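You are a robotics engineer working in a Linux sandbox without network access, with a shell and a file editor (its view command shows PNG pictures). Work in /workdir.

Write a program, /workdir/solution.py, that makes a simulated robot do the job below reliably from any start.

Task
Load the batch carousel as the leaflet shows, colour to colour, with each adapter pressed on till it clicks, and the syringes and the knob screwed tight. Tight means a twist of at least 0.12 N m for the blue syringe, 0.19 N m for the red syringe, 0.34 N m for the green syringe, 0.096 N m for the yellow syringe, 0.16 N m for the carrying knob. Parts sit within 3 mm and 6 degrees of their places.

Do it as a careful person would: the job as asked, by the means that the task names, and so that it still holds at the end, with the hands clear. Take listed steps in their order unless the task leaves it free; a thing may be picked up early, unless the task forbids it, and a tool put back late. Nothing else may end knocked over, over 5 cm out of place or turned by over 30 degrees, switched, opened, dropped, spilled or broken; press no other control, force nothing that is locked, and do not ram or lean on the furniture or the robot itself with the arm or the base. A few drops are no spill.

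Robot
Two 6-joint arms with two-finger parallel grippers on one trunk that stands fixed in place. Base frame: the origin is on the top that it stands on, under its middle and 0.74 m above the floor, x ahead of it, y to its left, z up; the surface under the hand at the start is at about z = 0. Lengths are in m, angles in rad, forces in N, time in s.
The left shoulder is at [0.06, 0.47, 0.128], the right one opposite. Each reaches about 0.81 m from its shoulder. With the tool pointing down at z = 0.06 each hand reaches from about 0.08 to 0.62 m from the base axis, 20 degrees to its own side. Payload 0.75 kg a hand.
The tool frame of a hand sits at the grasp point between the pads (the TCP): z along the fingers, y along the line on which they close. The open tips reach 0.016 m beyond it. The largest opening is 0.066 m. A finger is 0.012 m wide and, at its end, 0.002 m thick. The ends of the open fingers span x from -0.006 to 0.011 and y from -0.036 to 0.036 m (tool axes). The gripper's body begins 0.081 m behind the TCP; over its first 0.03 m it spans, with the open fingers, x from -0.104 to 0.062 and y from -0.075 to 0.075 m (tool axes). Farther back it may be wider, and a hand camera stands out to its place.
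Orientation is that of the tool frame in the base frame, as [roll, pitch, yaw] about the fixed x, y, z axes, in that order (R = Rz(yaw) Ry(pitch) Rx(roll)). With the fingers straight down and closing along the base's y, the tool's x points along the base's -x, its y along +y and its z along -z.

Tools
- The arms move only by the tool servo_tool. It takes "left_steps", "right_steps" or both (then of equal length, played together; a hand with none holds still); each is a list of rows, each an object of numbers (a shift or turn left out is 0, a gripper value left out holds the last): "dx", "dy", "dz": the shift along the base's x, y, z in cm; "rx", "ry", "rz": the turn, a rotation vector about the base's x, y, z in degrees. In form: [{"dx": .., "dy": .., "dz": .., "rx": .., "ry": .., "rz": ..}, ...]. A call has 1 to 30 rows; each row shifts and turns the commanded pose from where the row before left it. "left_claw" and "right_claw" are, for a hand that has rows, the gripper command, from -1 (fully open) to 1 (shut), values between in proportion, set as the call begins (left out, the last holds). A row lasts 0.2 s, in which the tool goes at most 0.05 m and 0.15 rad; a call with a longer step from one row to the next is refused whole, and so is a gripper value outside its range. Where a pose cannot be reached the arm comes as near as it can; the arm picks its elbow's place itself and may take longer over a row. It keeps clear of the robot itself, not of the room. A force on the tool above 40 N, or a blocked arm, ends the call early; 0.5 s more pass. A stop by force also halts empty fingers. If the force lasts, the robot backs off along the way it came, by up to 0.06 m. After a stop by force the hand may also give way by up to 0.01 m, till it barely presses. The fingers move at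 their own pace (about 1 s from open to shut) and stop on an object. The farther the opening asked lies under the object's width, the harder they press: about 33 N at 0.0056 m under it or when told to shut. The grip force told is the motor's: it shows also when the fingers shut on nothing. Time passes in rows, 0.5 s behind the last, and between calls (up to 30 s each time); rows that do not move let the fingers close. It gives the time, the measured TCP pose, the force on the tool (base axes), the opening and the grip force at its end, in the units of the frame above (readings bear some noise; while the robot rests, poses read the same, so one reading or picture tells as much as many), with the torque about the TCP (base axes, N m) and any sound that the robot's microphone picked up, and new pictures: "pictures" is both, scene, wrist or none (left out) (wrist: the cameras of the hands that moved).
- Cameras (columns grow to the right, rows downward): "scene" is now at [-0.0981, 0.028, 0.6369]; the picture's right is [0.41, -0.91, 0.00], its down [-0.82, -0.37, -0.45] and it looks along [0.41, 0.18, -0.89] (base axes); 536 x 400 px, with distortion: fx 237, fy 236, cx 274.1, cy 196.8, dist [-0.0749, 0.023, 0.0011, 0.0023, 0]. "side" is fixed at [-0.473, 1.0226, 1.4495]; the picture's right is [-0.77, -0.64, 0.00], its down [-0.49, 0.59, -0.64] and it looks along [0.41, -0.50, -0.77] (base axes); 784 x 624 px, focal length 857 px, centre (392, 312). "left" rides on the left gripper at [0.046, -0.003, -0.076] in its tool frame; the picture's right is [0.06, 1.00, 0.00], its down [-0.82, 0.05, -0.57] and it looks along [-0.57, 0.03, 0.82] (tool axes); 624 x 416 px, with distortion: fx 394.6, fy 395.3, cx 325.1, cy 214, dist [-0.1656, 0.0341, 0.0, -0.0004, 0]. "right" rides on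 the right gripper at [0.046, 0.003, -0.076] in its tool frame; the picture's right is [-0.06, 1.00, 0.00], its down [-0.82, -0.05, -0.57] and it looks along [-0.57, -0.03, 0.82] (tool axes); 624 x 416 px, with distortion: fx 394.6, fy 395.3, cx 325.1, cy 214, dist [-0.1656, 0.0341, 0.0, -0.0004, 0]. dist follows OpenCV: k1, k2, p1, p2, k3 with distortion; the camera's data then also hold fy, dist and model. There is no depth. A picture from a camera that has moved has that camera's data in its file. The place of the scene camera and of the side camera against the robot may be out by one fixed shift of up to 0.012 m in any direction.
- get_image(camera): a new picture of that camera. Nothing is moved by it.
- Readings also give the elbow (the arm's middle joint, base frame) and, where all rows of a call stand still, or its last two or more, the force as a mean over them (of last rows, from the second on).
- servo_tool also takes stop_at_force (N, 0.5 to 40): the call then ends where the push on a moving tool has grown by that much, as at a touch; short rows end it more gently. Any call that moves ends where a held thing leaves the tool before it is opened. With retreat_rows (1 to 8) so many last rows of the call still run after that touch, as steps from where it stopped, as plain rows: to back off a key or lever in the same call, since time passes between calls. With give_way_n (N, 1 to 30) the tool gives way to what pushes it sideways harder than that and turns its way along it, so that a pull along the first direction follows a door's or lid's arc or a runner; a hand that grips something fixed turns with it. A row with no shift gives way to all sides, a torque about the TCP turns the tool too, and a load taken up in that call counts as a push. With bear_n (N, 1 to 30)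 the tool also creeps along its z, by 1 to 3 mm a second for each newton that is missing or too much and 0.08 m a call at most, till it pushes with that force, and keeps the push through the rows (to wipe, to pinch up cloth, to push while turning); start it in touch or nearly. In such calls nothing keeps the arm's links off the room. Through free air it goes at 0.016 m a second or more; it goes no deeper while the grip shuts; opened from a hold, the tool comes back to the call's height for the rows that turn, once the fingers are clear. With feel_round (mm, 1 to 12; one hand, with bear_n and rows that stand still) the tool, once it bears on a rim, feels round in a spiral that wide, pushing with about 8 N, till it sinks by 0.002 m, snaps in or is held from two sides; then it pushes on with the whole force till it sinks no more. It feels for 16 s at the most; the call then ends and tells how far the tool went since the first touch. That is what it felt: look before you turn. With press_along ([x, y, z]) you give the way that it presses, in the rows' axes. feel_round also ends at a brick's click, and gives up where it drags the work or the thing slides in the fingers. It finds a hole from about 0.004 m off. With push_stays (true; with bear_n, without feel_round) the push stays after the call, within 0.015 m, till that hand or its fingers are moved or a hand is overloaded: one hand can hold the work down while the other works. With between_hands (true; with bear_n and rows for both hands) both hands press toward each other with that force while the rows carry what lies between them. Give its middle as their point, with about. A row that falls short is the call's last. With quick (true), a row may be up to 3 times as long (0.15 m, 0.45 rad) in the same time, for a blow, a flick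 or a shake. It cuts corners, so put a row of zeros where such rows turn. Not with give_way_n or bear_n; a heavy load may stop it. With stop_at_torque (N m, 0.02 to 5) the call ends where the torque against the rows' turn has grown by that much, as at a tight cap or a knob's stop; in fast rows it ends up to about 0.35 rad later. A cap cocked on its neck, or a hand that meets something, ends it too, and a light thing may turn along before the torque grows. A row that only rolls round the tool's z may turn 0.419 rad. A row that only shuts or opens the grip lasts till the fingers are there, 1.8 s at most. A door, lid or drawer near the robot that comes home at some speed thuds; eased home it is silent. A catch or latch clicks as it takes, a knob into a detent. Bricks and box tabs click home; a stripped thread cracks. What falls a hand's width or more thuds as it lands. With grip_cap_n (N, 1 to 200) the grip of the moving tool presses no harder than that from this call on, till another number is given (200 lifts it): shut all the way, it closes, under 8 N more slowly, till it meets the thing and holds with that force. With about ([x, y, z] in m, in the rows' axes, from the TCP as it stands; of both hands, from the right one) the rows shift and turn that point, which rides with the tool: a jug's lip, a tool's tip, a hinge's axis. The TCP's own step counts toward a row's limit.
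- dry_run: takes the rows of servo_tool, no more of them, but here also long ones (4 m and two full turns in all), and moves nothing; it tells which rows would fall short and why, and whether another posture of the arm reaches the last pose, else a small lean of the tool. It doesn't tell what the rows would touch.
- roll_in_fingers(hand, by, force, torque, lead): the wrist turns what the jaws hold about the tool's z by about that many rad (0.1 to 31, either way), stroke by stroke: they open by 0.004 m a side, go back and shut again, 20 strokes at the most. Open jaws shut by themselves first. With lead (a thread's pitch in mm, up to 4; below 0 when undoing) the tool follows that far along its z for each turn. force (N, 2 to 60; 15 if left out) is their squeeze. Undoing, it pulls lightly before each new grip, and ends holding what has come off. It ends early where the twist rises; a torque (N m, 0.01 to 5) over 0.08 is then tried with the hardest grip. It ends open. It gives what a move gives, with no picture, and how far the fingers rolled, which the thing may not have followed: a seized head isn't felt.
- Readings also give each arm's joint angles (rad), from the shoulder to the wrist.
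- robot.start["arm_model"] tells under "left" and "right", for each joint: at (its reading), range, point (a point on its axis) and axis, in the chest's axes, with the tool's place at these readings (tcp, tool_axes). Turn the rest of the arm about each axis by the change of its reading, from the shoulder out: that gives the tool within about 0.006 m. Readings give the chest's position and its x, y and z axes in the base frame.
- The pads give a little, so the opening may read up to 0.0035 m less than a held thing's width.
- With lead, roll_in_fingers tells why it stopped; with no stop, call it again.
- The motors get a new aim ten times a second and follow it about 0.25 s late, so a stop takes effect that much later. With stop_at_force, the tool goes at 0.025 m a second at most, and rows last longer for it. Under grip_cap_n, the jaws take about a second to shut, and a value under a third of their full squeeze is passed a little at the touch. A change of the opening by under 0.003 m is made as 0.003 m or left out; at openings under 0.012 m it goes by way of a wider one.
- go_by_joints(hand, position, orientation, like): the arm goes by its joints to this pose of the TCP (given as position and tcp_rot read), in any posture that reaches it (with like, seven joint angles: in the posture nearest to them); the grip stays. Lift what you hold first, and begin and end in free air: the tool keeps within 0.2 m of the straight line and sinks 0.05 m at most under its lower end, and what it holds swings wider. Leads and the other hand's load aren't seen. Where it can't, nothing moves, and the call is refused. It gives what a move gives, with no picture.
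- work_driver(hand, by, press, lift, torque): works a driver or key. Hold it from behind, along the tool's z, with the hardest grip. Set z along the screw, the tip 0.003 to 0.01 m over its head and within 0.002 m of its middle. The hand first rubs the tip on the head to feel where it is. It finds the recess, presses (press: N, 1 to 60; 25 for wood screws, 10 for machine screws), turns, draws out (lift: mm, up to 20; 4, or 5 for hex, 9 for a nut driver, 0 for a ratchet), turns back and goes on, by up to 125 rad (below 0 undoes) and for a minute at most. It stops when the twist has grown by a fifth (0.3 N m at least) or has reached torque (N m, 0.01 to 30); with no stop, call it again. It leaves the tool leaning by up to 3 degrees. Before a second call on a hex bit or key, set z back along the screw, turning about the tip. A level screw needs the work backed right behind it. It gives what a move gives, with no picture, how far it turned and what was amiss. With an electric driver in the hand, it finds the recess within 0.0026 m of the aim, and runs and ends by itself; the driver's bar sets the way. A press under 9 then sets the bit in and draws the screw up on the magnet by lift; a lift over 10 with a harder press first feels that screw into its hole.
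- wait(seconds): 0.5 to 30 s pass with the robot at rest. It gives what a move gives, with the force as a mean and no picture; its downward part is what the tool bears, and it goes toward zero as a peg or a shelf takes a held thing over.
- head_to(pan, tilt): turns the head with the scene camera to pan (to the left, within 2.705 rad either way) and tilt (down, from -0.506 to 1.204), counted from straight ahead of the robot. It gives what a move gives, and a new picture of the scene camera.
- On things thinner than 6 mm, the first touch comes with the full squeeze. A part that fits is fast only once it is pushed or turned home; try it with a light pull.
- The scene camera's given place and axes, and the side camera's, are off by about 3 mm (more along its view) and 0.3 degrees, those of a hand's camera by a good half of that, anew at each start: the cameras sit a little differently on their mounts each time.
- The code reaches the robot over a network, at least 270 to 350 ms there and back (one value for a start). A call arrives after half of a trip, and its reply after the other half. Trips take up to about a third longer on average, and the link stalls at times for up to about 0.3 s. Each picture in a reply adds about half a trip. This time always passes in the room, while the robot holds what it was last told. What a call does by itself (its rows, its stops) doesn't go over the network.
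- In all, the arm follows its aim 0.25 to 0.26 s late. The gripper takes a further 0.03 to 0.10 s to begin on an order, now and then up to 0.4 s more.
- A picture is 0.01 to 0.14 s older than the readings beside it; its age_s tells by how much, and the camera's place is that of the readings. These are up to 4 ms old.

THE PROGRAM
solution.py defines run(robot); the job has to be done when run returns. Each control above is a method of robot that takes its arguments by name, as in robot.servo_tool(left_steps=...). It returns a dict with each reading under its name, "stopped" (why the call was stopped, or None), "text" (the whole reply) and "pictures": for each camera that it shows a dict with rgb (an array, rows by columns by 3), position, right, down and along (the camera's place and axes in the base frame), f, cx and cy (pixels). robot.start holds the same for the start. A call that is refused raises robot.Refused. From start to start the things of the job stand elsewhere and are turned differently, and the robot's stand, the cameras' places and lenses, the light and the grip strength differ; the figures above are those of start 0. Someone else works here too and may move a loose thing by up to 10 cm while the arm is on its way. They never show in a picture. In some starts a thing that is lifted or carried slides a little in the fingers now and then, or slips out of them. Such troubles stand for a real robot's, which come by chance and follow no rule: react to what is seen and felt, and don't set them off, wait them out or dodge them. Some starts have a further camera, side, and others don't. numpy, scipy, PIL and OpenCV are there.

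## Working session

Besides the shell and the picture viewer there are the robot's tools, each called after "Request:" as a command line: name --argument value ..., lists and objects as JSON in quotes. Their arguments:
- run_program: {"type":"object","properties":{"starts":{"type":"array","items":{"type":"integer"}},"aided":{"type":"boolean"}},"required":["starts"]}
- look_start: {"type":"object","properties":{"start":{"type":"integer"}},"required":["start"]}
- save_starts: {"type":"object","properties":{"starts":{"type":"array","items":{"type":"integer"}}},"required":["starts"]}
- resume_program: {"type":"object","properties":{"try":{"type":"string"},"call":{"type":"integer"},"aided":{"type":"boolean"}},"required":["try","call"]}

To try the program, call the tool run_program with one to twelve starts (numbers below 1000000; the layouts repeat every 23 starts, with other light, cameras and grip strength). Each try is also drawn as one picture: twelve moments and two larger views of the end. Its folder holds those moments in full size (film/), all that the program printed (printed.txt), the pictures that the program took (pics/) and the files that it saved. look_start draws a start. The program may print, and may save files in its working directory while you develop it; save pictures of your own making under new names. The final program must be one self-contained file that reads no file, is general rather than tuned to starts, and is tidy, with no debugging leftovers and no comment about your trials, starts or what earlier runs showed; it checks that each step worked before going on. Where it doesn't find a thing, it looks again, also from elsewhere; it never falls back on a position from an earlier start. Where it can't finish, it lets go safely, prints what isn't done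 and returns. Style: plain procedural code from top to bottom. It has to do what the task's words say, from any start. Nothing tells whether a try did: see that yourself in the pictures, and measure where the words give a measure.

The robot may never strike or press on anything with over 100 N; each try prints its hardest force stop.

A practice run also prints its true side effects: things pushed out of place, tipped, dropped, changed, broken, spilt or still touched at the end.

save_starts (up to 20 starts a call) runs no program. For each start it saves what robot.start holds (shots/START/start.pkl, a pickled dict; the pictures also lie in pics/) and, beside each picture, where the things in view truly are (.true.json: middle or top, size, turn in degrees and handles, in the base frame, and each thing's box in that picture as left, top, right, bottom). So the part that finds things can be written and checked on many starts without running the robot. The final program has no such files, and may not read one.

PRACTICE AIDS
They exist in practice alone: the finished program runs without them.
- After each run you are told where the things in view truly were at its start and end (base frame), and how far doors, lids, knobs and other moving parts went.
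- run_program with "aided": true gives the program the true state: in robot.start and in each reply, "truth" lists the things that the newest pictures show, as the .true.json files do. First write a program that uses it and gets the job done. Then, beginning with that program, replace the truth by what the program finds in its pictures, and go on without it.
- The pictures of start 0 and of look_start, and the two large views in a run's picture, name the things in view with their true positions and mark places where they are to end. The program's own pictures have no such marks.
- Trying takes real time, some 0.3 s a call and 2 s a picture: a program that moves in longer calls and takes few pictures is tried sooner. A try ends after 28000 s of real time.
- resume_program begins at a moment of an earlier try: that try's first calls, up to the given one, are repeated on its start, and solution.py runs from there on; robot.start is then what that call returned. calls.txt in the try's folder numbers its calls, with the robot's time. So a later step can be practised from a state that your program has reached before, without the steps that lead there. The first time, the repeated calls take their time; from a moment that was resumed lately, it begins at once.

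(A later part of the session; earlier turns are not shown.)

```bash
cd /workdir; cat src/p5_find.py; cat src/p7_survey.py
```

```text
# ---------------------------------------------------------------- finding things in pictures

def colour_mask(image, c):
    """Where a picture shows one of the four paints."""
    tint = image - image.mean(-1, keepdims=True)
    strength = length(tint)
    return (tint @ unit(TINT[c]) > 0.93 * strength) & (strength > 0.28 * image.mean(-1) + 6)


def on_level(view, pixels, height):
    """Where lines of sight meet a level."""
    sights, eye = rays(view, pixels) @ view["pose"][:3, :3].T, view["pose"][:3, 3]
    return eye + sights * (height - eye[2]) / np.minimum(sights[..., 2:], -1e-3)


def find_carousel(view, filled):
    """The carousel's pose from its four rings anywhere in a picture, or None; some rings may be filled."""
    cell, xs, ys = 0.003, np.arange(-0.1, 0.8, 0.003), np.arange(-0.6, 0.8, 0.003)
    places = np.stack(np.broadcast_arrays(xs[:, None], ys[None], PLATE_TOP + 0.005), -1)
    plan = sample(view["image"], project(view, apply(inv(view["pose"]), places)))
    radius = np.hypot(*np.mgrid[-12:13, -12:13]) * cell
    ring, hole = np.abs(radius - 0.025) < 0.003, radius < 0.016
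    rings = {colour: cv2.filter2D(colour_mask(plan, c).astype(np.float32), -1,
                                  ring / ring.sum() - hole / hole.sum() * (colour not in filled))
             for colour, c in COLOURS.items()}
    best, pose = 0.0, None
    for yaw in np.radians(np.arange(0, 360, 4)):
        score = sum(np.roll(np.maximum(rings[colour], 0), -np.rint(rot_z(yaw) @ ring_place(colour) / cell)[:2].astype(int),
                            (0, 1)) for colour in COLOURS)
        if score.max() > best:
            i, j = np.unravel_index(score.argmax(), score.shape)
            best, pose = score.max(), frame(rot_z(yaw), [xs[i], ys[j], 0])
    state["dbg"] = best  #DBG
    return pose if best > 1.1 else None


def resting_pose(kind, middle, yaw, lean):
    """The pose of a part that has its paint's middle at a point and leans toward a heading."""
    R = rot_z(yaw) @ rot_y(lean)
    return frame(R, middle - MIDDLE[kind] * R[:, 2])


def middle_of(kind, pose):
    return apply(pose, UP * MIDDLE[kind])


def share_in_sight(view, kind, pose):
    """How much of a part lies within the picture and not behind the fingers."""
    pixels = project(view, apply(inv(view["pose"]) @ pose, skin_of(kind)[::5]))
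    inside = (pixels > 3).all(1) & (pixels < np.array(view["free"].shape[::-1]) - 4).all(1)
    return (inside & (sample(view["free"], pixels) > 3)).mean()


def share_painted(view, kind, colour, pose, others):
    """Of the pixels that would show a part's paint only if it is there, the share that does."""
    points, c = apply(inv(view["pose"]) @ pose, skin_of(kind)), COLOURS.get(colour, BLACK)
    with_it, without = (cast_rays(points / points[:, 2:], placed(inv(view["pose"]), bodies))[1] == c
                        for bodies in (others + placed(pose, bodies_of(kind, colour)), others))
    pixels = project(view, points)
    telling = with_it & ~without & (sample(view["free"], pixels) > 3)
    return (colour_mask(sample(view["image"], pixels), c) & telling).sum() / max(telling.sum(), 20)


def shifted_onto(view, bodies, pose, middle, reach):
    """A pose shifted on its middle's level so that the outline lies best on the picture, and the contrast along it."""
    camera = inv(view["pose"])
    turn, contrast = best_turn(view, placed(camera @ pose, bodies), len(bodies), reach)
    return moved(pose, on_level(view, project(view, apply(turn @ camera, middle)), middle[2]) - middle), contrast


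def fit_resting(view, kind, colour, pose, others, give):
    """Fits a resting part to a picture; it may be higher or lower by about `give`, and slope if it is lying."""
    turns = [20 * give, 20 * give, 0.1] if 0.02 < lean_of(pose) < 3.12 else [0, 0, 0]
    return fit_pose(view, bodies_of(kind, colour), pose, frame(None, middle_of(kind, pose)),
                    [0.005, 0.005, give, *turns], others, NEAR)


def blobs(view, c):
    """Middles of the patches of a paint, or of black."""
    if c == BLACK:
        dark = view["image"].max(2) < 0.5 * np.median(view["image"][view["free"] > 0])
        mask = dark & (np.ptp(view["image"], axis=2) < 12) & (view["free"] > 3)
    else:
        mask = colour_mask(view["image"], c)
    mask = cv2.morphologyEx(mask.astype(np.uint8), cv2.MORPH_OPEN, np.ones((4, 4)))
    density = cv2.GaussianBlur(mask.astype(np.float32), (0, 0), 7)
    density += cv2.GaussianBlur(density, (0, 0), 10) / 10
    peaks = (density == cv2.dilate(density, np.ones((21, 21)))) & (density > 0.25)
    return np.argwhere(peaks)[:, ::-1].astype(float)


def explain(view, pixel, colour, rests, others):
    """The part, of (kind, lean, height) rests, that best explains a patch of paint: its quality, kind and pose."""
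    guesses = [(0.0, None, None)]
    for kind, lean, height in rests:
        middle = on_level(view, pixel, height)
        poses = [resting_pose(kind, middle, yaw, np.radians(lean)) for yaw in (angles(20) if lean % 180 else [0])]
        tries = [shifted_onto(view, bodies_of(kind, colour), pose, middle, 9 if lean % 180 else 15)
                 for pose in poses if share_in_sight(view, kind, pose) > 0.7]
        for pose, _ in sorted(tries, key=lambda t: -t[1])[:2]:
            pose, quality, count = fit_resting(view, kind, colour, pose, others, 0.001 if lean % 180 else 0.0002)
            guesses.append((quality * share_in_sight(view, kind, pose) * min(count / 25, 1), kind, pose))
    return max(guesses, key=lambda guess: guess[0])


def table_edge(view):
    """How clearly a picture shows the table's left edge, where the top ends in darkness, and two points on it."""
    lines = np.array([[(0.3, y - slope, 0), (0.62, y + slope, 0)]
                      for y, slope in product(np.arange(0.46, 0.68, 0.002), np.arange(-0.02, 0.021, 0.002))])
    points = np.linspace(lines[:, 0], lines[:, 1], 32, axis=1)
    inner, outer = (project(view, apply(inv(view["pose"]), points + [0, side, 0])) for side in (-0.003, 0.003))
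    drop = np.log((sample(view["image"], inner)[..., 2] + 5) / (sample(view["image"], outer)[..., 2] + 5))
    clear = (np.clip(drop, 0, 0.3) / 0.3 * (sample(view["free"], outer) > 3)).mean(1)
    return clear.max(), lines[clear >= 0.97 * clear.max()].mean(0)


def cabinet_beyond(edge):
    """Points on the cabinet that stands just beyond the far half of the table's left edge."""
    near, far = edge + [0, 0.02, 0]
    corner = near + 0.2 * (far - near)
    foot = np.vstack([np.linspace(corner, corner + [0, 0.2, 0], 20), np.linspace(corner, corner + far - near, 32)])
    return np.vstack([foot + UP * height for height in np.arange(0, 0.5, 0.01)])


def features(view):
    """Lines of sight of a picture's distinct spots, in the room's axes, with their descriptions."""
    grey = np.clip(view["image"].mean(2), 0, 255).astype(np.uint8)
    spots, looks = cv2.SIFT_create(contrastThreshold=0.02).detectAndCompute(grey, (view["free"] > 6).astype(np.uint8))
    sights = unit(rays(view, np.array([spot.pt for spot in spots]).reshape(-1, 2)) @ view["pose"][:3, :3].T)
    return view["pose"][:3, 3], sights, looks


def triangulate(first, second):
    """Points that two pictures' features have in common."""
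    (a, u, look_a), (b, v, look_b) = first, second
    if min(len(u), len(v)) < 2:
        return np.zeros((0, 3))
    pairs = np.array([(m.queryIdx, m.trainIdx) for m, n in cv2.BFMatcher().knnMatch(look_a, look_b, k=2)
                      if m.distance < 0.75 * n.distance], int).reshape(-1, 2)
    u, v = u[pairs[:, 0]], v[pairs[:, 1]]
    across = np.cross(u, v)
    square = np.maximum((across ** 2).sum(1), 1e-9)
    s, t = (np.cross(b - a, v) * across).sum(1) / square, (np.cross(b - a, u) * across).sum(1) / square
    good = (np.abs(unit(across) @ (b - a)) < 0.003) & (square > 0.01) & (np.minimum(s, t) > 0.15) & (s < 0.8)
    return (a + s[:, None] * u)[good]


def leaflets(points):
    """Points on the leaflets, filled in from the planes that many seen points lie in."""
    points, filled, random = points[points[:, 2] > 0.03], [], np.random.default_rng(0)
    while len(points) > 60:
        triples = points[random.integers(len(points), size=(600, 3))]
        normals = unit(np.cross(triples[:, 1] - triples[:, 0], triples[:, 2] - triples[:, 0]))
        within = np.abs(points @ normals.T - (triples[:, 0] * normals).sum(1)) < 0.005
        within &= (np.abs(normals[:, 2]) < 0.7) & (length(normals) > 0.5)
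        chosen = within[:, within.sum(0).argmax()]
        board = densest_group(points[chosen])
        if len(board) < 60:
            break
        centre = board.mean(0)
        normal = np.linalg.svd(board - centre, full_matrices=False)[2][2]
        across = unit(np.cross(UP, normal))
        slope = np.cross(normal, across)
        u, v = (board - centre) @ across, (board - centre) @ slope
        filled += [centre + a * across + b * slope for a in np.arange(u.min() - 0.02, u.max() + 0.025, 0.008)
                   for b in np.arange(-centre[2] / slope[2], v.max() + 0.025, 0.008)]
        points = points[~chosen]
    return np.reshape(filled, (-1, 3))


def densest_group(points):
    """The points that hang together with the most crowded one."""
    near = cdist(points, points) < 0.045
    near &= near.sum(1) > 4
    group = near[near.sum(1).argmax()] if len(points) else np.zeros(0, bool)
    for _ in range(20):
        group = near[group].any(0)
    return points[group]


# ---------------------------------------------------------------- calibration

def over_table(hand, turn, reach, pitch=0, look=0):
    """Joint angles that hold a hand high over the table: its arm is turned, and it looks aside, by so many degrees."""
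    R = pointing(np.radians(turn + look), np.radians(pitch))
    return joints_for(hand, frame(R, SHOULDER[hand] + reach * level(np.radians(turn)) + UP * 0.125))


def aside(hand):
    return over_table(hand, 0 if hand == "left" else 35, 0.24)


def step_aside(hand):
    if np.abs(joints(hand) - aside(hand)).max() > 0.1:
        travel(hand, aside(hand))


def carousel_poses(hand, centre):
    """Tool poses that show the carousel from many sides; the right hand has to look from afar."""
    yaw = heading(centre - SHOULDER[hand])
    if hand == "left":
        return [looking_at(centre, pointing(yaw + np.radians(turn), np.radians(pitch)), distance)
                for turn, pitch, distance in ((0, 0, 0.28), (0, -22, 0.24), (90, -25, 0.25), (90, 20, 0.25),
                                              (0, 20, 0.25), (-90, 20, 0.25), (-90, -25, 0.25))]
    poses = []
    for turn, pitch, spin in ((0, 23, 0), (-15, 26, 60), (0, 36, 0), (12, 26, -60)):
        R = pointing(yaw + np.radians(turn), np.radians(pitch)) @ rot(SIGHT * np.radians(spin))
        choices = [looking_at(centre, R, distance) for distance in np.arange(0.3, 0.6, 0.02)]
        poses += [T for T in choices if in_range(joints_for(hand, T))][:1]
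    return poses


def fit_errors(hand, sightings):
    """Fits an arm's errors to sightings of the carousel and gives the scatter that is left.

    The left arm defines the room, so it also places the carousel."""
    if hand == "left":
        spread = np.r_[0, 0.008, 0.008, [0.05] * 3, 0, 0, 0.003, [0.002] * 3, [0.003] * 3, 0.02, 0.02, 0, 0, 0, 0.05]
    else:
        spread = np.r_[0.02, 0.006, 0.006, [0.05] * 3, 0.008, 0.008, 0.003, [0.002] * 3, [0.003] * 3, [0] * 6]
    noise = np.array([0.0004] * 3 + [0.002] * 3) * (1 if hand == "left" else 2)

    def misses(x):
        carousel = inv(state["carousel"] @ small((x * spread)[15:]))
        return np.array([six(carousel @ camera_pose(hand, view, (x * spread)[:15]) @ T) / noise for view, T in sightings])

    x = least_squares(lambda x: np.r_[misses(x).ravel(), x], np.zeros(21), loss="soft_l1", f_scale=2).x
    scatter = np.sqrt((misses(x) ** 2).mean())
    print("calibrated", hand, len(sightings), scatter.round(2), np.abs(x).max().round(1))  #DBG
    state["errors"][hand] = (x * spread)[:15]
    state["carousel"] = state["carousel"] @ small((x * spread)[15:])
    return scatter


def calibrate(hand):
    """Finds where a hand and its camera really are against their readings; tells whether that worked."""
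    state["errors"][hand], sightings = np.zeros(15), []
    for T in carousel_poses(hand, state["carousel"][:3, 3] + UP * 0.024):
        follow(hand, joint_line(joints(hand), joints_for(hand, T)))
        tag("cal")  #DBG
        view = snap(hand)
        seen, quality = carousel_in_view(view, inv(view["pose"]) @ state["carousel"])
        if quality > 0.65:
            sightings.append(({"joints": view["joints"], "mount": view["mount"]}, seen))
    follow(hand, joint_line(joints(hand), aside(hand)))
    return len(sightings) >= (5 if hand == "left" else 3) and fit_errors(hand, sightings) < 2.5


def carousel_from_head():
    """Rough poses of the carousel, as the head's camera shows it when it is turned several ways."""
    filled = [part["colour"] for part in state["parts"] if part["seated"]]
    for pan, tilt in ((0.4, 1.1), (0.1, 1.0), (0.8, 1.0), (0.4, 0.8)):
        tag("scene")  #DBG
        pose = find_carousel(make_view(ask("head_to", pan=pan, tilt=tilt)["pictures"]["scene"]), filled)
        if pose is not None:
            yield pose


# ---------------------------------------------------------------- looking for parts

SURVEY = {"left": [(0, 0.2, 20, -90), (-40, 0.2, 20, -90), (-70, 0.32, 20, -90), (-50, 0.38, 0, -90), (-40, 0.38, 10, 0),
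                   (-25, 0.28, 15, 0), (-10, 0.36, 20, 0), (-10, 0.32, 0, 45), (-60, 0.26, 0, 45), (-120, 0.2, 20, 90),
                   (-50, 0.2, 20, 90), (-40, 0.32, 0, 90), (-20, 0.2, 10, 90)],
          "right": [(24, 0.28, 20, 0), (36, 0.42, 0, 0), (44, 0.44, 10, 0), (44, 0.44, 0, 45), (44, 0.32, 10, 45),
                    (60, 0.26, 0, 45)]}


def new_part(kind, colour=None):
    return {"name": f"{colour} {kind}" if colour else kind, "kind": kind, "colour": colour, "pose": None, "merit": 0,
            "last seen": None, "hand": None, "foot": np.zeros(3), "seated": False, "fast": False, "done": False,
            "failures": 0, "tried": []}


def scan(view, wanted, fallen):
    """Looks for loose parts in a picture and keeps the best sighting of each; `fallen` allows any rest."""
    wanted = [part for part in wanted if part["merit"] < 0.7]
    for colour in dict.fromkeys(part["colour"] for part in wanted):
        parts = {part["kind"]: part for part in wanted if part["colour"] == colour}
        c, others = COLOURS.get(colour, BLACK), known_bodies(*wanted)
        rests = [(kind, *rest) for kind in parts for rest in RESTS[kind][:None if fallen or kind == "syringe" else 1]]
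        pixels = blobs(view, c)
        for pixel in pixels[cast_rays(rays(view, pixels), placed(inv(view["pose"]), others))[1] != c]:
            spot = on_level(view, pixel, 0.015)
            distance = length(spot - view["pose"][:3, 3])
            if distance > 0.56 or spot[1] < -0.33:
                continue
            on_plate = length(spot - state["carousel"][:3, 3]) < PLATE_RADIUS
            quality, kind, pose = explain(view, pixel, colour, [
                (kind, lean, height + PLATE_TOP * on_plate) for kind, lean, height in rests], others)
            if "log" in state: state["log"].append((quality, kind, colour, spot, distance))  #DBG
            if quality > 0.62 and quality - 0.5 * distance > parts[kind]["merit"]:
                parts[kind].update(pose=pose, merit=quality - 0.5 * distance)


def scan_sockets(view):
    """Adds the rack's sockets that a picture shows."""
    for pixel in blobs(view, BLACK):
        spot = on_level(view, pixel, MIDDLE["socket"])
        if length(spot - view["pose"][:3, 3]) < 0.5 and all(length(spot - s["pose"][:3, 3]) > 0.038 for s in state["sockets"]):
            quality, _, pose = explain(view, pixel, None, [("socket", *RESTS["socket"][0])], [])
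            if quality > 0.68:
                state["sockets"].append(dict(new_part("socket"), pose=pose))


def survey():
    """Looks the table over with both hands: for the parts, and for what stands in the way."""
    points, borders = [], []
    for hand, stops in SURVEY.items():
        earlier = []
        for stop in stops:
            follow(hand, joint_line(joints(hand), over_table(hand, *stop)))
            tag("survey")  #DBG
            view = snap(hand)
            scan_sockets(view)
            scan(view, state["parts"], False)
            borders.append(table_edge(view))
            earlier.append(features(view))
            points += [triangulate(before, earlier[-1]) for before in earlier[:-1]]
        follow(hand, joint_line(joints(hand), aside(hand)))
    edge = max(borders, key=lambda border: border[0])[1]
    state["upright"] = np.vstack([leaflets(np.vstack(points)), cabinet_beyond(edge)])


def look_at(point, count, hands):
    """Pictures of a place from up to so many sides, one after the other, each by the hand that suits."""
    room, shape, used = surroundings(), hand_shape(OPENING), []
    for _ in range(count):
        options = []
        for hand, turn, pitch, distance in product(hands, angles(45), np.radians([-20, 0, 20, 35]), (0.24, 0.3, 0.38)):
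            T = looking_at(point, pointing(heading(point - SHOULDER[hand]) + turn, pitch), distance)
            sight = T[:3, :3] @ SIGHT
            if not load_of(hand) and all(length(sight - before) > 0.3 for before in used):
                options.append((3 * (distance - 0.24) + 1 + sight[2], hand, T))
        choice = cheapest(options, lambda hand, T: hardship(hand, [T], shape, room, 0.02, 0.03, NOWHERE), 1.6)
        if choice is None:
            return
        hand, T = choice
        used.append(T[:3, :3] @ SIGHT)
        step_aside(other(hand))
        travel_to(hand, T)
        set_fingers(hand, OPENING)
        tag("look")  #DBG
        yield snap(hand)


def look_around(point):
    """Pictures of a place, and then of its surroundings, into which a part may have rolled."""
    yield from look_at(point, 3, SHOULDER)
    for angle in angles(90):
        yield from look_at(point + 0.08 * level(angle), 1, SHOULDER)


def look_everywhere():
    for hand, stops in SURVEY.items():
        step_aside(other(hand))
        for stop in stops:
            travel(hand, over_table(hand, *stop))
            tag("everywhere")  #DBG
            yield snap(hand)


def lose(part):
    """Forgets where a part is, but for the place where it was last seen."""
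    part.update({"last seen": middle_of(part["kind"], pose_of(part)) * [1, 1, 0], "pose": None, "merit": 0,
                 "hand": None, "seated": False})


def search(part):
    """Looks for a part around where it was last seen, then all over the table."""
    near = look_around(part["last seen"]) if part["last seen"] is not None else []
    for views in (near, look_everywhere()):
        for view in views:
            scan(view, [part], True)
            if part["merit"] > 0.6 or (part["pose"] is None and sits_right(view, part)):
                break
        if part["pose"] is not None:
            print("   found", part["name"], (middle_of(part["kind"], part["pose"]) * 1000).round(), np.degrees(lean_of(part["pose"])).round(), round(part["merit"], 2))  #DBG
            return
    part["failures"] += 2
    raise Trouble(f"the {part['name']} is nowhere to be seen")


def still_there(view, part, reach=18):
    """Fits a loose part anew to a near picture; tells whether it was found about where it was believed to be."""
    kind, colour, others, fits = part["kind"], part["colour"], known_bodies(part), []
    middle = frame(None, middle_of(kind, part["pose"]))
    for yaw in (0, -0.12, 0.12) if kind in SIDE_GRIPS else (0,):
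        turned = spun(middle, yaw) @ inv(middle) @ part["pose"]
        for pose in (turned, shifted_onto(view, bodies_of(kind, colour), turned, middle[:3, 3], reach)[0]):
            pose = fit_resting(view, kind, colour, pose, others, 0.003)[0]
            fits.append(fit_resting(view, kind, colour, pose, others, 0.001))
    pose, quality, count = max(fits, key=evidence)
    print("   see", part["name"], ((middle_of(kind, pose) - middle_of(kind, part["pose"])) * 1000).round(1), round(middle_of(kind, pose)[2] * 1000, 1), np.degrees(lean_of(pose)).round(), round(quality, 2), count)  #DBG
    found = quality > 0.5 and count > 30
    if found:
        part["pose"] = pose
    return found
```

```bash
cd /workdir; cat src/p1_base.py src/p2_models.py src/p4_arm.py
```

```text
from functools import cache
from heapq import heappop, heappush
from itertools import islice, product

import cv2
import numpy as np
from scipy.optimize import least_squares
from scipy.spatial import cKDTree
from scipy.spatial.distance import cdist
from scipy.spatial.transform import Rotation

# ---------------------------------------------------------------- poses

UP = np.array([0.0, 0.0, 1.0])


def frame(R=None, p=(0, 0, 0)):
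    T = np.eye(4)
    if R is not None:
        T[:3, :3] = R
    T[:3, 3] = p
    return T


def rot(w):
    return cv2.Rodrigues(np.array(w, float))[0]


def rotvec(R):
    return Rotation.from_matrix(R).as_rotvec()


def rot_y(a):
    c, s = np.cos(a), np.sin(a)
    return np.array([[c, 0, s], [0, 1, 0], [-s, 0, c]])


def rot_z(a):
    c, s = np.cos(a), np.sin(a)
    return np.array([[c, -s, 0], [s, c, 0], [0, 0, 1]])


def inv(T):
    return frame(T[:3, :3].T, -T[:3, :3].T @ T[:3, 3])


def apply(T, points):
    return np.asarray(points, float) @ T[:3, :3].T + T[:3, 3]


def length(v):
    return np.linalg.norm(v, axis=-1)


def unit(v):
    v = np.asarray(v, float)
    return v / np.maximum(length(v), 1e-12)[..., None]


def small(x):
    """The pose of a shift and a rotation vector."""
    return frame(rot(x[3:6]), x[:3])


def six(T):
    return np.r_[T[:3, 3], rotvec(T[:3, :3])]


def moved(T, shift):
    return frame(T[:3, :3], T[:3, 3] + shift)


def raised(T, height):
    return moved(T, UP * height)


def swing(a, b):
    """The least rotation that takes direction a to direction b."""
    axis = np.cross(a, b)
    if length(axis) < 1e-9 and np.dot(a, b) < 0:
        return rot(np.pi * unit(np.cross(a, [0.6, 0.48, 0.64])))
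    return rot(unit(axis) * np.arctan2(length(axis), np.dot(a, b)))


def backed(T, distance):
    """A tool pose drawn back along its fingers."""
    return moved(T, -distance * T[:3, 2])


def spun(T, angle):
    return T @ frame(rot_z(angle))


def lean_of(T):
    """The angle between a pose's z and the way up."""
    return np.arccos(np.clip(T[2, 2], -1, 1))


def angles(step):
    return np.radians(np.arange(-180, 180, step))


def heading(v):
    return np.arctan2(v[1], v[0])


def level(angle):
    return np.array([np.cos(angle), np.sin(angle), 0.0])


def wrap(angle):
    return (angle + np.pi) % (2 * np.pi) - np.pi


def pointing(yaw, pitch=0.0):
    """Tool axes with the fingers down, then swung out toward the heading yaw by pitch."""
    return rot_z(yaw) @ rot_y(-pitch) @ np.diag([-1.0, 1.0, -1.0])


# ---------------------------------------------------------------- shapes of the parts

RED, GREEN, BLUE, YELLOW, TABLE, WHITE, METAL, GLASS, RUBBER, BLACK = range(10)
COLOURS = {"yellow": YELLOW, "green": GREEN, "red": RED, "blue": BLUE}
PAINT = np.array([[200, 45, 40], [35, 140, 75], [40, 95, 180], [225, 170, 35], [150] * 3,
                  [220] * 3, [160] * 3, [120] * 3, [100] * 3, [40] * 3], float)
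TINT = PAINT - PAINT.mean(1, keepdims=True)
RING_ANGLE = {"green": 45, "red": 135, "blue": 225, "yellow": 315}
RING_CIRCLE, PLATE_RADIUS, PLATE_TOP = 0.0663, 0.1, 0.018

# The height of each part's foot when it is in place, and how far it goes into or over what takes it.
SEAT = {"knob": 0.034, "cup": 0.018, "vial": 0.023, "adapter": 0.0705, "syringe": 0.0919, "stack": 0.0919}
ENTRY = {"knob": 0.014, "cup": 0.0075, "vial": 0.019, "adapter": 0.0095, "syringe": 0.0076, "stack": 0.019}

# Where the middle of each part's paint lies along its axis, and how the part may rest: the lean of its axis
# in degrees and the height of that middle. The likeliest rest comes first.
MIDDLE = {"knob": 0.056, "cup": 0.013, "vial": 0.02, "adapter": 0.008, "syringe": 0.064, "stack": 0.064, "socket": 0.025}
RESTS = {"knob": [(84, 0.0147), (0, 0.056), (180, 0.0106)], "cup": [(0, 0.013), (90, 0.021), (180, 0.011)],
         "vial": [(0, 0.02), (90, 0.015)], "adapter": [(0, 0.008), (90, 0.0143), (125, 0.0148)],
         "syringe": [(90, 0.0095), (0, 0.072)], "stack": [(92, 0.011), (0, 0.133)], "socket": [(0, 0.025)]}


def solid(*corners):
    """A body of revolution: corners of its profile as (radius, height) in mm, each with the material that follows."""
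    a = np.array(corners, float)
    profile = a[:, :2] / 1000
    passed = np.r_[0, np.cumsum(length(np.diff(profile, axis=0)))]
    marks = np.linspace(0, passed[-1], int(passed[-1] / 0.004) + 2)
    skin = [r * level(angle) + z * UP
            for r, z in zip(np.interp(marks, passed, profile[:, 0]), np.interp(marks, passed, profile[:, 1]))
            for angle in np.linspace(0, 2 * np.pi, int(2 * np.pi * r / 0.004) + 1, endpoint=False)]
    return {"profile": profile, "material": a[:-1, 2].astype(int), "skin": np.array(skin)}


@cache
def shape_of(kind, c=BLACK):
    if kind == "cup":
        return solid((0, 0, c), (19.5, 0, c), (21, 1.5, c), (21, 24, c), (17.5, 24, c), (15.9, 22.4, c),
                     (15.9, 5, c), (0, 5, c))
    if kind == "vial":
        return solid((0, 0, GLASS), (15, 0, GLASS), (15.25, 5.8, c), (15.25, 37.6, GLASS), (15, 39, GLASS),
                     (8, 46, GLASS), (8, 49.5, GLASS), (10, 49.5, GLASS), (10, 56, GLASS), (9, 57, METAL),
                     (4.3, 57, RUBBER), (0, 57, RUBBER))
    if kind == "adapter":
        return solid((0, 0, c), (14.5, 0, c), (14.5, 13.5, c), (7, 15.6, WHITE), (7, 21.4, WHITE),
                     (3.2, 21.4, WHITE), (3.2, 29, WHITE), (0, 29, WHITE))
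    if kind == "syringe":
        return solid((0, 0, WHITE), (6.05, 0, WHITE), (6.05, 7.5, WHITE), (8.5, 10.8, WHITE), (8.5, 39.8, c),
                     (8.5, 82.4, WHITE), (10.5, 82.4, WHITE), (10.5, 85.4, WHITE), (4.5, 85.4, c), (4.5, 95.7, c),
                     (9.2, 95.7, c), (9.2, 98, c), (0, 98, c))
    if kind == "socket":
        return solid((13, 6, RUBBER), (13, 31.5, TABLE), (9.5, 31.5, BLACK), (9.5, 8, BLACK), (0, 8, BLACK))
    return solid((0, 0, BLACK), (4.2, 0, METAL), (10.3, 0, METAL), (10.3, 15.5, METAL), (7.2, 19.7, METAL),
                 (7.2, 45.7, BLACK), (10.7, 45.7, BLACK), (14.7, 50, BLACK), (14.7, 64.1, BLACK),
                 (12.2, 66.6, BLACK), (0, 66.6, BLACK))


def placed(T, bodies):
    return [(body, T @ pose) for body, pose in bodies]


@cache
def bodies_of(kind, colour):
    """A part as a list of (solid, pose); a stack is a syringe with its adapter and vial on it."""
    kinds = ("syringe", "adapter", "vial") if kind == "stack" else (kind,)
    return [(shape_of(k, COLOURS.get(colour, BLACK)), raised(frame(), SEAT[k] - SEAT[kind] if k != kind else 0))
            for k in kinds]


def points_on(bodies):
    return np.vstack([apply(T, body["skin"]) for body, T in bodies])


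@cache
def skin_of(kind):
    """Points on a part's surface, with the wings of a syringe's flange."""
    points = points_on(bodies_of(kind, None))
    wings = [0.015 * level(a) + 0.084 * UP for a in angles(20) if abs(np.sin(a)) > 0.6]
    return np.vstack([points, wings]) if kind in ("syringe", "stack") else points


def ring_place(colour):
    return RING_CIRCLE * level(np.radians(RING_ANGLE[colour])) + UP * PLATE_TOP


CAROUSEL = [(solid((0, 2, METAL), (100, 2, METAL), (100, 17.4, WHITE), (99.4, 18, WHITE), (0, 18, WHITE)), frame()),
            (solid((12, 18, METAL), (12, 34, METAL), (4, 34, METAL), (4, 47, METAL), (3, 48, METAL), (0, 48, METAL)), frame())]
CAROUSEL += [(solid((27.8, 0, c), (27.8, 7.5, c), (22.9, 7.5, c), (21.9, 6.5, c), (21.9, 0, c)),
              frame(None, ring_place(colour))) for colour, c in COLOURS.items()]


# ---------------------------------------------------------------- the arms

SHOULDER = {"left": np.array([0.06, 0.47, 0.128]), "right": np.array([0.06, -0.47, 0.128])}
UPPER_ARM, FOREARM, HAND, CRANK = np.hypot(0.3, 0.06), 0.3, 0.1997, np.arctan2(0.06, 0.3)
JOINT_LOW = np.array([-2.9, -1.7, 0.42, -2.6, 0.2, -3.0])
JOINT_HIGH = np.array([2.9, 1.17, 2.95, 2.6, 2.1, 3.0])
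JOINT_PLAY = np.array([3.5, 10.0, 7.5, 3.5, 3.5, 3.5]) / 1000
OPENING = 0.066
LENS, SIGHT = np.array([0.046, 0.0, -0.076]), unit([-0.33, 0, 0.94])

state = {}


class Trouble(Exception):
    """A step did not work out."""


def chain(hand, q):
    """The tool's pose at joint angles q, with a point on each joint's axis and the axes."""
    turret = rot_z(q[0])
    forearm = turret @ rot_y(q[1] + q[2])
    elbow = SHOULDER[hand] + UPPER_ARM * (turret @ rot_y(q[1] + CRANK))[:, 2]
    wrist = elbow + FOREARM * forearm[:, 2]
    rolled = forearm @ rot_z(q[3])
    R = rolled @ rot_y(q[4]) @ rot_z(q[5])
    return (frame(R, wrist + HAND * R[:, 2]), np.array([SHOULDER[hand], SHOULDER[hand], elbow, wrist, wrist, wrist]),
            np.array([UP, turret[:, 1], turret[:, 1], forearm[:, 2], rolled[:, 1], R[:, 2]]))


def forward(hand, q):
    return chain(hand, q)[0]


def backward(hand, T):
    """Joint angles for a tool pose, elbow up; the arm is stretched where the pose is out of reach."""
    wrist = T[:3, 3] - HAND * T[:3, 2] - SHOULDER[hand]
    lean = np.arccos(wrist[2] / length(wrist))
    d = np.clip(length(wrist), 0.02, UPPER_ARM + FOREARM - 1e-6)
    shoulder = lean - np.arccos((UPPER_ARM ** 2 + d * d - FOREARM ** 2) / (2 * UPPER_ARM * d)) - CRANK
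    forearm = lean + np.arccos((FOREARM ** 2 + d * d - UPPER_ARM ** 2) / (2 * FOREARM * d))
    M = (rot_z(heading(wrist)) @ rot_y(forearm)).T @ T[:3, :3]
    return np.array([heading(wrist), shoulder, forearm - shoulder, np.arctan2(M[1, 2], M[0, 2]),
                     np.arccos(np.clip(M[2, 2], -1, 1)), np.arctan2(M[2, 1], -M[2, 0])])


def told_pose(hand):
    reading = state["reading"]
    return frame(Rotation.from_euler("xyz", reading[hand + "_tcp_rot"]).as_matrix(), reading[hand + "_position"])


def joints(hand):
    return state["joints"][hand].copy()


def true_pose(hand, q, errors=None):
    """The tool's real pose at read joint angles. Errors: six joint offsets, the base's shift, the camera's seat."""
    errors = state["errors"][hand] if errors is None else errors
    return moved(forward(hand, q + errors[:6]), errors[6:9])


def tool(hand):
    return true_pose(hand, joints(hand))


def joints_for(hand, T):
    errors = state["errors"][hand]
    q = backward(hand, moved(T, -errors[6:9])) - errors[:6]
    q[5] = wrap(q[5])
    return q


def in_range(q):
    return bool((q >= JOINT_LOW).all() and (q <= JOINT_HIGH).all())


def width(hand):
    return state["reading"][hand + "_width"]


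def ask(control, **arguments):
    """Calls a control of the robot and keeps its readings."""
    try:
        reply = getattr(state["robot"], control)(**arguments)
    except state["robot"].Refused as refusal:
        raise Trouble(f"{control} was refused: {refusal}") from refusal
    if "left_position" in reply:
        note_readings(reply)
    return reply


def note_readings(reply):
    state["reading"] = reply
    state["heard"] += str(reply.get("heard") or "")
    state["joints"] = {hand: backward(hand, told_pose(hand)) for hand in SHOULDER}


def aimed(hand):
    """The joint angles that the arm is commanded to; it rests a little off them."""
    return backward(hand, state["aim"][hand])


def row_between(a, b):
    """The shift and turn from one tool pose to another, in the units of a row."""
    return np.r_[(b[:3, 3] - a[:3, 3]) * 100, np.degrees(rotvec(b[:3, :3] @ a[:3, :3].T))]


def as_row(step):
    return dict(zip(("dx", "dy", "dz", "rx", "ry", "rz"), step.tolist()))


def play(hand, path, **options):
    """Leads the arm's command through a list of joint angles; tells whether the asked stop on torque ended it."""
    aims = [state["aim"][hand]] + [forward(hand, q) for q in path]
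    rows = []
    for a, b in zip(aims, aims[1:]):
        step = row_between(a, b)
        count = int(max(length(step[:3]) / 4.9, length(step[3:]) / 8.5)) + 1
        rows += [as_row(step / count)] * count
    while rows:
        batch, rows = rows[:30], rows[30:]
        reply = ask("servo_tool", **{hand + "_steps": batch}, pictures="none", **options)
        stopped = reply["stopped"]
        if "out of reach" in reply["text"] and (rows or length(row_between(aims[-1], told_pose(hand))[:3]) > 0.7):
            stopped = "out of reach"
        if stopped:
            state["aim"][hand] = told_pose(hand)
            if "stop_at_torque" in options and "torque" in stopped:
                return True
            raise Trouble(f"the {hand} arm was stopped: {stopped}")
    state["aim"][hand] = aims[-1]
    return False


def paced(hand, way, speed):
    """A dense list of joint angles thinned to one a row, easing in and out."""
    poses = [forward(hand, q) for q in way]
    cost = [max(length(b[:3, 3] - a[:3, 3]) / (0.2 * speed), length(rotvec(b[:3, :3] @ a[:3, :3].T)) / 0.135, 1e-6)
            for a, b in zip(poses, poses[1:])]
    passed = np.r_[0, np.cumsum(cost)]
    count = int(passed[-1]) + (3 if passed[-1] > 1 else 1)
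    rates = np.minimum(np.minimum(np.arange(count) + 1, count - np.arange(count)) / 3, 1)
    marks = np.r_[0, np.cumsum(rates)] / rates.sum() * passed[-1]
    return np.column_stack([np.interp(marks, passed, column) for column in np.transpose(way)])


def follow(hand, way, speed=0.2):
    """Moves along joint angles, leading each joint by its friction play and easing the lead off at the end."""
    path = paced(hand, way, speed)
    moving = np.ptp(path, axis=0) > 0.0009
    lead = np.sign(np.diff(path, axis=0)) * JOINT_PLAY * moving
    path[:, ~moving] = path[0, ~moving]
    path += aimed(hand) - path[0]
    play(hand, [*(path[1:] + lead), path[-1] + lead[-1], path[-1] + lead[-1], path[-1]])


def joint_line(a, b):
    return np.linspace(a, b, int(np.abs(b - a).max() / 0.08) + 2)


def straight_line(hand, a, b):
    """Joint angles that take the tool straight from joint angles a to b."""
    A, B = forward(hand, a), forward(hand, b)
    turn = rotvec(B[:3, :3] @ A[:3, :3].T)
    count = int(max(length(B[:3, 3] - A[:3, 3]) / 0.01, length(turn) / 0.08)) + 2
    return np.unwrap([backward(hand, frame(rot(turn * s) @ A[:3, :3], A[:3, 3] + s * (B[:3, 3] - A[:3, 3])))
                      for s in np.linspace(0, 1, count)], axis=0)


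def off_by(hand, T, tip=(0, 0, 0)):
    """How far a point of the tool is from where a pose has it, in m. Height counts half, a degree as a millimetre."""
    here = tool(hand)
    return max(length((apply(T, tip) - apply(here, tip)) * [1, 1, 0.5]), length(six(inv(here) @ T)[3:]) * 0.057)


def go_straight(hand, T, speed=0.1, within=np.inf, tip=(0, 0, 0)):
    """Moves straight to a pose; with `within`, corrects till the tool's point `tip` is that near.

    For a correction each joint backs off and arrives from the same side again, so that its friction acts alike."""
    goal = joints_for(hand, T)
    way = straight_line(hand, joints(hand), goal)
    follow(hand, way, speed)
    lead = JOINT_PLAY * np.where(way[-1] < way[-2], -1, 1)
    errs = [off_by(hand, T, tip)]  #DBG
    for attempt in range(6):
        if off_by(hand, T, tip) < within:
            break
        q = aimed(hand) + (goal - joints(hand)) / (1 + 0.6 * attempt)
        play(hand, [q + share * lead for share in (-1, -1, -0.5, 0, 0.5, 1, 1, 1, 0)])
        errs.append(off_by(hand, T, tip))  #DBG
    if len(errs) > 4: print("   errs", (np.array(errs) * 1000).round(1))  #DBG
    if off_by(hand, T, tip) > 4 * within:
        raise Trouble(f"the {hand} hand does not get to where it should be")


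def set_fingers(hand, opening):
    if opening == 0 or abs(width(hand) - opening) > 0.002:
        claw = float(np.clip(1 - 2 * opening / OPENING, -1, 1))
        ask("servo_tool", **{hand + "_steps": [{}], hand + "_claw": claw}, pictures="none")


def camera_pose(hand, view, errors=None):
    errors = state["errors"][hand] if errors is None else errors
    return true_pose(hand, view["joints"], errors) @ small(errors[9:]) @ view["mount"]


def snap(hand):
    """A new picture of a hand's camera, with the camera's real pose in the tool's frame and in the room."""
    view = make_view(ask("get_image", camera=hand)["pictures"][hand])
    state["mounts"][hand].append(six(inv(told_pose(hand)) @ view["pose"]))
    view["mount"] = small(np.mean(state["mounts"][hand], axis=0))
    view["joints"] = state["joints"][hand] = backward(hand, view["pose"] @ inv(view["mount"]))
    view["pose"] = camera_pose(hand, view)
    view["in_tool"] = small(state["errors"][hand][9:]) @ view["mount"]
    view["free"] = distance_from_fingers(view, width(hand))
    return view


def looking_at(point, R, distance):
    """The tool pose with axes R that shows a point between the fingers, that far from the camera."""
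    return frame(R, point - R @ (LENS + distance * SIGHT))
```

```bash
cd /workdir; cat src/p6_plan.py; cat src/p8_moves.py | head -170
```

```text
# ---------------------------------------------------------------- what is where

def seat_of(part):
    """A part's pose when it is in place."""
    place = ring_place(part["colour"])[:2] if part["colour"] else (0, 0)
    return state["carousel"] @ frame(None, [*place, SEAT[part["kind"]]])


def pose_of(part):
    """Where a part is believed to be, or None."""
    if part["hand"]:
        return tool(part["hand"]) @ inv(part["grip"])
    return seat_of(part) if part["seated"] else part["pose"]


def load_of(hand):
    return next((part for part in state["parts"] if part["hand"] == hand), None)


def other(hand):
    return "right" if hand == "left" else "left"


def known_parts(without):
    return [part for part in state["parts"] + state["sockets"]
            if pose_of(part) is not None and not any(part is skipped for skipped in without)]


def known_bodies(*without):
    """The carousel and the parts, as they may hide each other in a picture."""
    return placed(state["carousel"], CAROUSEL) + [
        body for part in known_parts(without) for body in placed(pose_of(part), bodies_of(part["kind"], part["colour"]))]


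# ---------------------------------------------------------------- keeping clear

ROBOT_POINTS = points_on(
    [(solid((48, 0, BLACK), (48, 70, BLACK), (30, 80, BLACK), (30, 500, BLACK)), frame(rot_y(-0.15)))]
    + [(solid((118, 0, BLACK), (107, 45, BLACK), (77, 85, BLACK), (50, 105, BLACK), (50, 160, BLACK)),
        frame(None, point * [1, 1, 0])) for point in SHOULDER.values()])
FARTHEST = np.array([0.68, 0.65])
NOWHERE = np.array([[0, 0, 9.0, 0]])


@cache
def hand_spheres(millimetres):
    """Spheres (x, y, z, radius) that fill a gripper opened so far, in its tool frame."""
    spheres = [(x, y, -0.1, 0.023) for x in (-0.015, 0.015) for y in np.linspace(-0.056, 0.056, 5)]
    spheres += [(-0.078, 0, -0.107, 0.034), (-0.045, 0, -0.12, 0.03), (0.047, 0, -0.09, 0.021),
                (0, 0, -0.135, 0.042), (0, 0, -0.17, 0.042)]
    back = 0.001
    while back < 0.08:
        radius = 0.001 + 0.25 * back
        breadth = min(0.006 + 0.36 * back, 0.026) - radius
        spheres += [(x * breadth, side * (millimetres / 2000 + 0.04 * back + radius), 0.016 - back, radius)
                    for x in (-1, 0, 1) for side in (-1, 1)]
        back += 0.002 + radius
    return np.array(spheres)


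def hand_shape(opening, part=None):
    """The spheres of a gripper and of the part that it holds."""
    spheres = hand_spheres(round(opening * 1000))
    if part is None:
        return spheres
    points = apply(inv(part["grip"]), skin_of(part["kind"])[::9])
    return np.vstack([spheres, np.column_stack([points, np.full(len(points), 0.002)])])


def all_round(shape):
    """The spheres of a hand, with those that its body sweeps through as the wrist rolls."""
    body = shape[shape[:, 3] > 0.02]
    body = body[length(body[:, :2]) + body[:, 3] > 0.07]
    return np.vstack([shape] + [np.column_stack([body[:, :3] @ rot_z(a), body[:, 3]]) for a in angles(45)])


def arm_spheres(hand, q, shape):
    """The spheres of a hand and its forearm in the room."""
    errors = state["errors"][hand]
    T, points, _ = chain(hand, q + errors[:6])
    centres = np.vstack([apply(T, shape[:, :3]), np.linspace(points[2], points[3], 6)]) + errors[6:9]
    return np.column_stack([centres, np.r_[shape[:, 3], [0.04] * 6]])


def surroundings(*without):
    """A search tree of points on all that stands about."""
    points = [ROBOT_POINTS, state["upright"], points_on(placed(state["carousel"], CAROUSEL))]
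    points += [apply(pose_of(part), skin_of(part["kind"])) for part in known_parts(without) if not part["hand"]]
    return cKDTree(np.vstack(points), balanced_tree=False)


def clearance(hand, way, shape, room, floor, other_arm=None):
    """For each set of joint angles, the least gap to the room, the other arm and the floor, which counts threefold."""
    if other_arm is None:
        other_arm = arm_spheres(other(hand), joints(other(hand)), hand_shape(width(other(hand)), load_of(other(hand))))
    spheres = np.vstack([arm_spheres(hand, q, shape) for q in way])
    centres = spheres[:, :3]
    gaps = np.min([room.query(centres, distance_upper_bound=0.07)[0], (FARTHEST - centres[:, :2]).min(1),
                   (cdist(centres, other_arm[:, :3]) - other_arm[:, 3]).min(1)], axis=0) - spheres[:, 3]
    return np.minimum(gaps, 3 * (centres[:, 2] - spheres[:, 3] - floor)).reshape(len(way), -1).min(1)


def by_cost(options, surcharge, limit):
    """Gives (cost, ...) options in the order of their cost with its surcharge, which takes longer to work out."""
    heap = sorted((option[0], True, i) for i, option in enumerate(options))
    while heap and heap[0][0] < limit:
        cost, bare, i = heappop(heap)
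        if bare:
            heappush(heap, (cost + surcharge(*options[i][1:]), False, i))
        else:
            state["dbg"] = cost  #DBG
            yield options[i][1:]


def cheapest(options, surcharge, limit):
    return next(by_cost(options, surcharge, limit), None)


def reaches(hand, poses):
    """Whether an arm takes some poses with a little to spare. Close to the robot's own body, only the arm can tell."""
    place = poses[0][:3, 3]
    inward = min(([SHOULDER[hand], np.zeros(3)] - place) * [1, 1, 0], key=length)
    if length(inward) > 0.23:
        return True
    step_aside(other(hand))
    goals = [joints_for(hand, moved(T, 0.008 * unit(inward))) for T in poses]
    aims = [forward(hand, q) for q in [*np.linspace(aimed(hand), goals[0], 6), *goals[1:]]]
    text = ask("dry_run", **{hand + "_steps": [as_row(row_between(a, b)) for a, b in zip(aims, aims[1:])]})["text"]
    return not any(f" {row} (row" in text for row in range(5, len(aims)))


def strain(way):
    """A cost for joint angles near their limits; endless beyond them."""
    margin = np.minimum(np.array(way) - JOINT_LOW, JOINT_HIGH - np.array(way)).min(0)
    if margin.min() < 0 or np.ptp(way, axis=0).max() > 1.5:
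        return np.inf
    return np.exp(-margin / 0.2) @ [0.5, 0.5, 0.8, 0.5, 0.3, 0.2] + 0.02 * abs(way[0][5])


def hardship(hand, poses, shape, room, floor, wanted, other_arm=None):
    """A cost for taking tool poses: for strained joints, and for gaps narrower than wanted."""
    way = [joints_for(hand, T) for T in poses]
    cost = strain(way)
    if cost == np.inf:
        return cost
    return cost + 1.5 * max(1 - clearance(hand, way, shape, room, floor, other_arm).min() / wanted, 0) ** 2


def detours(hand, start, goal):
    """Lists of stops from start to goal: the direct one, and many by way of random higher places."""
    random = np.random.default_rng(1)
    yield [start, goal]
    for _, shares in product(range(60), ((0.5,), (0,), (1,), (0, 1), (0, 0.5, 1))):
        size, stops = random.uniform(0.02, 0.16), [start]
        for share in shares:
            q = start + share * (goal - start)
            shift = size * random.normal([0, 0, 0.7], 0.4)
            stop = np.r_[backward(hand, moved(forward(hand, q), shift))[:5], q[5]]
            stops.append(np.clip(stop, JOINT_LOW, JOINT_HIGH))
        yield stops + [goal]


def travel(hand, goal):
    """Moves an arm and its load to joint angles by a way that keeps clear of everything."""
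    ends, room, shape = np.array([joints(hand), goal]), surroundings(), hand_shape(width(hand), load_of(hand))
    end_gaps = clearance(hand, ends, shape, room, 0.012)
    weights = np.array([1, 1, 1, 0.5, 0.5, 0.1])

    def risk(stops):
        way = np.vstack([joint_line(a, b) for a, b in zip(stops, stops[1:])])
        needed = np.minimum((end_gaps - 0.004 + 0.05 * cdist(way * weights, ends * weights)).min(1), 0.025)
        return 200 * max((needed - clearance(hand, way, shape, room, 0.012)).max(), 0)

    direct = length((ends[1] - ends[0]) * weights)
    routes = [(length(np.diff(stops, axis=0) * weights).sum() - direct + 0.1 * (len(stops) - 2), stops)
              for stops in detours(hand, *ends)]
    route = cheapest(routes, risk, 4)
    if route is None:
        raise Trouble(f"no clear way for the {hand} arm")
    if len(route[0]) > 2: print("   detour", hand, len(route[0]), round(state["dbg"], 2), (end_gaps * 1000).round())  #DBG
    for stop in route[0][1:]:
        follow(hand, joint_line(joints(hand), stop))


def travel_to(hand, T):
    travel(hand, joints_for(hand, T))


# ---------------------------------------------------------------- picking up and setting down

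# Where parts are gripped: the place along the axis and the thickness there. The best side grip comes first.
FLANGE = 0.019
TOP_GRIP = {"knob": (0.056, 0.03), "cup": (0.016, 0.042), "vial": (0.03, 0.03), "adapter": (0.008, 0.0285),
            "syringe": (0.076, FLANGE), "stack": (0.076, FLANGE)}
BARREL_GRIPS = [(along, 0.017) for along in (0.028, 0.04, 0.02, 0.058)]
SIDE_GRIPS = {"knob": [(0.009, 0.0206), (0.033, 0.018), (0.057, 0.03)], "syringe": BARREL_GRIPS, "stack": BARREL_GRIPS}
STAND_OFF, WIDE = 0.065, 0.042
STEEPEST = np.radians(52)
SWINGS = np.radians([0] + [side * angle for angle in (3, 6, 10, 15, 21, 28, 36, 45, 55, 65, 75, 90) for side in (-1, 1)])


def grip_at(along, tilt, spin, depth=0.01):
    """A tool pose in a part's frame that closes across the axis, `depth` beyond the TCP; tilt 0 is from the top."""
    R = pointing(spin, tilt)
    return frame(R, UP * along - depth * R[:, 2])


def slant(T):
    """The angle between a tool's fingers and the way down."""
    return np.pi - lean_of(T)


def closes_on(hand, thickness):
    """Shuts the fingers; tells whether they hold something of that thickness."""
    set_fingers(hand, 0)
    return -0.005 < width(hand) - thickness < 0.002


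def turn_wrist(angle, pace=0.14, **options):
    """Rolls the left hand to an angle of its last joint, so many rad a row; tells whether a stop on torque ended it."""
    start = aimed("left")
    path = np.linspace(start, np.r_[start[:5], angle], int(abs(angle - start[5]) / pace) + 2)
    return play("left", path[1:], **options)


def flange_width(turn):
    """The opening that is read on a syringe's flange, turned so far from its flats."""
    across, along = np.abs(np.cos(turn)), np.abs(np.sin(turn))
    return np.maximum(0.019 * across + 0.012 * along, 0.008 * across + 0.03 * along) - 0.003


def closes_on_flats():
    """Shuts the left fingers on a syringe's flange, turning by feel till they lie on its flats."""
    start, felt, turn = joints("left")[5], [], 0.0
    for _ in range(5):
        if closes_on("left", FLANGE - 0.002) or width("left") < 0.01:
            break
        print("   flange", np.degrees(turn).round(), width("left"))  #DBG
        felt.append((turn, width("left")))
        turn = min((a for a in angles(4) / 2 if abs(start + a) < JOINT_HIGH[5]),
                   key=lambda a: sum((flange_width(tried - a) - read) ** 2 for tried, read in felt))
        set_fingers("left", WIDE)
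        turn_wrist(start + turn)
    return 0.012 < width("left") < FLANGE


def take(hand, part, pose):
    part.update(hand=hand, grip=inv(pose) @ tool(hand), width=width(hand), seated=False)


def grasp(hand, part, pose, thickness):
    """Shuts the fingers on a part that is at a pose, and notes how they hold it."""
    if not (closes_on_flats() if thickness == FLANGE else closes_on(hand, thickness)):
        print("   width", width(hand))  #DBG
        raise Trouble(f"the {hand} hand did not get hold of the {part['name']}")
    if thickness == FLANGE:
        pose = spun(pose, heading(pose[:3, :3].T @ tool(hand)[:3, 1]))
    take(hand, part, pose)


def let_go(hand, back=STAND_OFF):
    """Opens the fingers a little and draws them back."""
    set_fingers(hand, min(width(hand) + 0.014, OPENING))
    go_straight(hand, backed(tool(hand), back))


def grip_options(kind, pose):
    """The ways to take a loose part, as (cost, hand, grip, thickness, opening).

    Slender parts are best taken from the side by the right hand, to be passed on, and with their top in sight of its
    camera; all else from the top by the left. With other grips the part has to be set down and taken anew."""
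    slender, options = kind in SIDE_GRIPS, []
    for tilt, spin in product(angles(15), angles(15)):
        lean = slant(pose @ frame(pointing(spin, tilt)))
        if slender and tilt == 0 and lean < 0.3:
            options.append((0, "left", grip_at(TOP_GRIP[kind][0], 0, spin), TOP_GRIP[kind][1], WIDE))
        if lean > STEEPEST or (slender and abs(np.sin(tilt)) < 0.7):
            continue
        cost = 0.6 * lean + (abs(abs(tilt) - np.pi / 2) + 0.8 * (tilt < 0) if slender else abs(tilt))
        for (rank, (along, thickness)), depth, spare, hand in product(
                enumerate(SIDE_GRIPS.get(kind, [TOP_GRIP[kind]])), (0.01, 0.013), (0.014, 0.007), SHOULDER):
            top_is_free = along < 0.05 and not -1.2 < tilt < 1.4
            will_do = (hand == "right" and top_is_free) if slender else hand == "left"
            extra = 0.15 * rank + 80 * (depth - 0.01) + 30 * (0.014 - spare) + 1.2 * (not will_do)
            options.append((cost + extra, hand, grip_at(along, tilt, spin, depth), thickness, thickness + spare))
    return options


def pick_poses(T):
    """The tool poses on the way to a grip and up from it."""
    return [backed(T, STAND_OFF), backed(T, 0.03), backed(T, 0.012), T, raised(T, 0.03), raised(T, STAND_OFF)]


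def standing_off(hand, T):
    return off_by(hand, backed(T, STAND_OFF)) < 0.035


def plan_pick(part, reluctance, failed):
    """The hand, the grip, the part's thickness there and the opening with which a loose part is best taken.

    Grips that a hand is not already standing off cost `reluctance` more, and so do those like the failed ones."""
    pose, room = part["pose"], surroundings(part)
    floor = max(apply(pose, skin_of(part["kind"]))[:, 2].min(), 0)

    def surcharge(hand, grip, thickness, opening):
        shape = all_round(hand_shape(opening)) if thickness == FLANGE else hand_shape(opening)
        alike = sum(length(six(inv(T) @ pose @ grip)[3:]) < 1 for T in failed)
        return hardship(hand, pick_poses(pose @ grip), shape, room, floor, 0.008, NOWHERE) + 0.6 * alike

    options = [(cost + reluctance * (not standing_off(hand, pose @ grip)), hand, grip, *rest)
               for cost, hand, grip, *rest in grip_options(part["kind"], pose)]
    for plan in islice(by_cost(options, surcharge, 6.5 + reluctance + 0.6 * len(failed)), 120):
        if reaches(plan[0], pick_poses(pose @ plan[1])):
            return plan
    raise Trouble(f"no way to grip the {part['name']}")


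def pick_up(part):
    """Finds a loose part, looks at it from near, takes it and lifts it."""
    failed = part["tried"]
    for reluctance in (0.3, 0.6, 1.0, 1.5, 2.0):
        if part["pose"] is None:
            search(part)
        hand, grip, thickness, opening = plan_pick(part, reluctance, failed)
        part["tried"] = failed + [part["pose"] @ grip]
        step_aside(other(hand))
        travel_to(hand, backed(part["pose"] @ grip, STAND_OFF))
        set_fingers(hand, OPENING)
        tag("over " + part["name"])  #DBG
        view = snap(hand)
        if not still_there(view, part):
            lose(part)
            scan(view, [part], True)
            continue
        chosen, grip, thickness, opening = plan_pick(part, reluctance, failed)
        T = part["pose"] @ grip
        if chosen == hand and standing_off(hand, T):
            break
    else:
        raise Trouble(f"the {part['name']} could not be approached")
    print("   pick", hand, "cost", round(state["dbg"], 2), "slant", np.degrees(slant(T)).round(), "open", round(opening * 1000), state["robot"].n)  #DBG
    set_fingers(hand, opening)
    go_straight(hand, backed(T, 0.05))
    go_straight(hand, backed(T, 0.022), within=0.0015)
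    tag("near " + part["name"])  #DBG
    if not still_there(snap(hand), part, 9):
        lose(part)
        raise Trouble(f"the {part['name']} has moved")
    go_straight(hand, part["pose"] @ grip, speed=0.05, within=0.0015)
    grasp(hand, part, part["pose"], thickness)
    go_straight(hand, raised(tool(hand), STAND_OFF))
    part["tried"] = []


def swung_poses(view, bodies, pose, pivot):
    """The poses, swung about the closing line and shifted, in which a held part best matches a picture."""
    camera, tries = inv(view["pose"]), []
    point = apply(camera, pivot[:3, 3])
```

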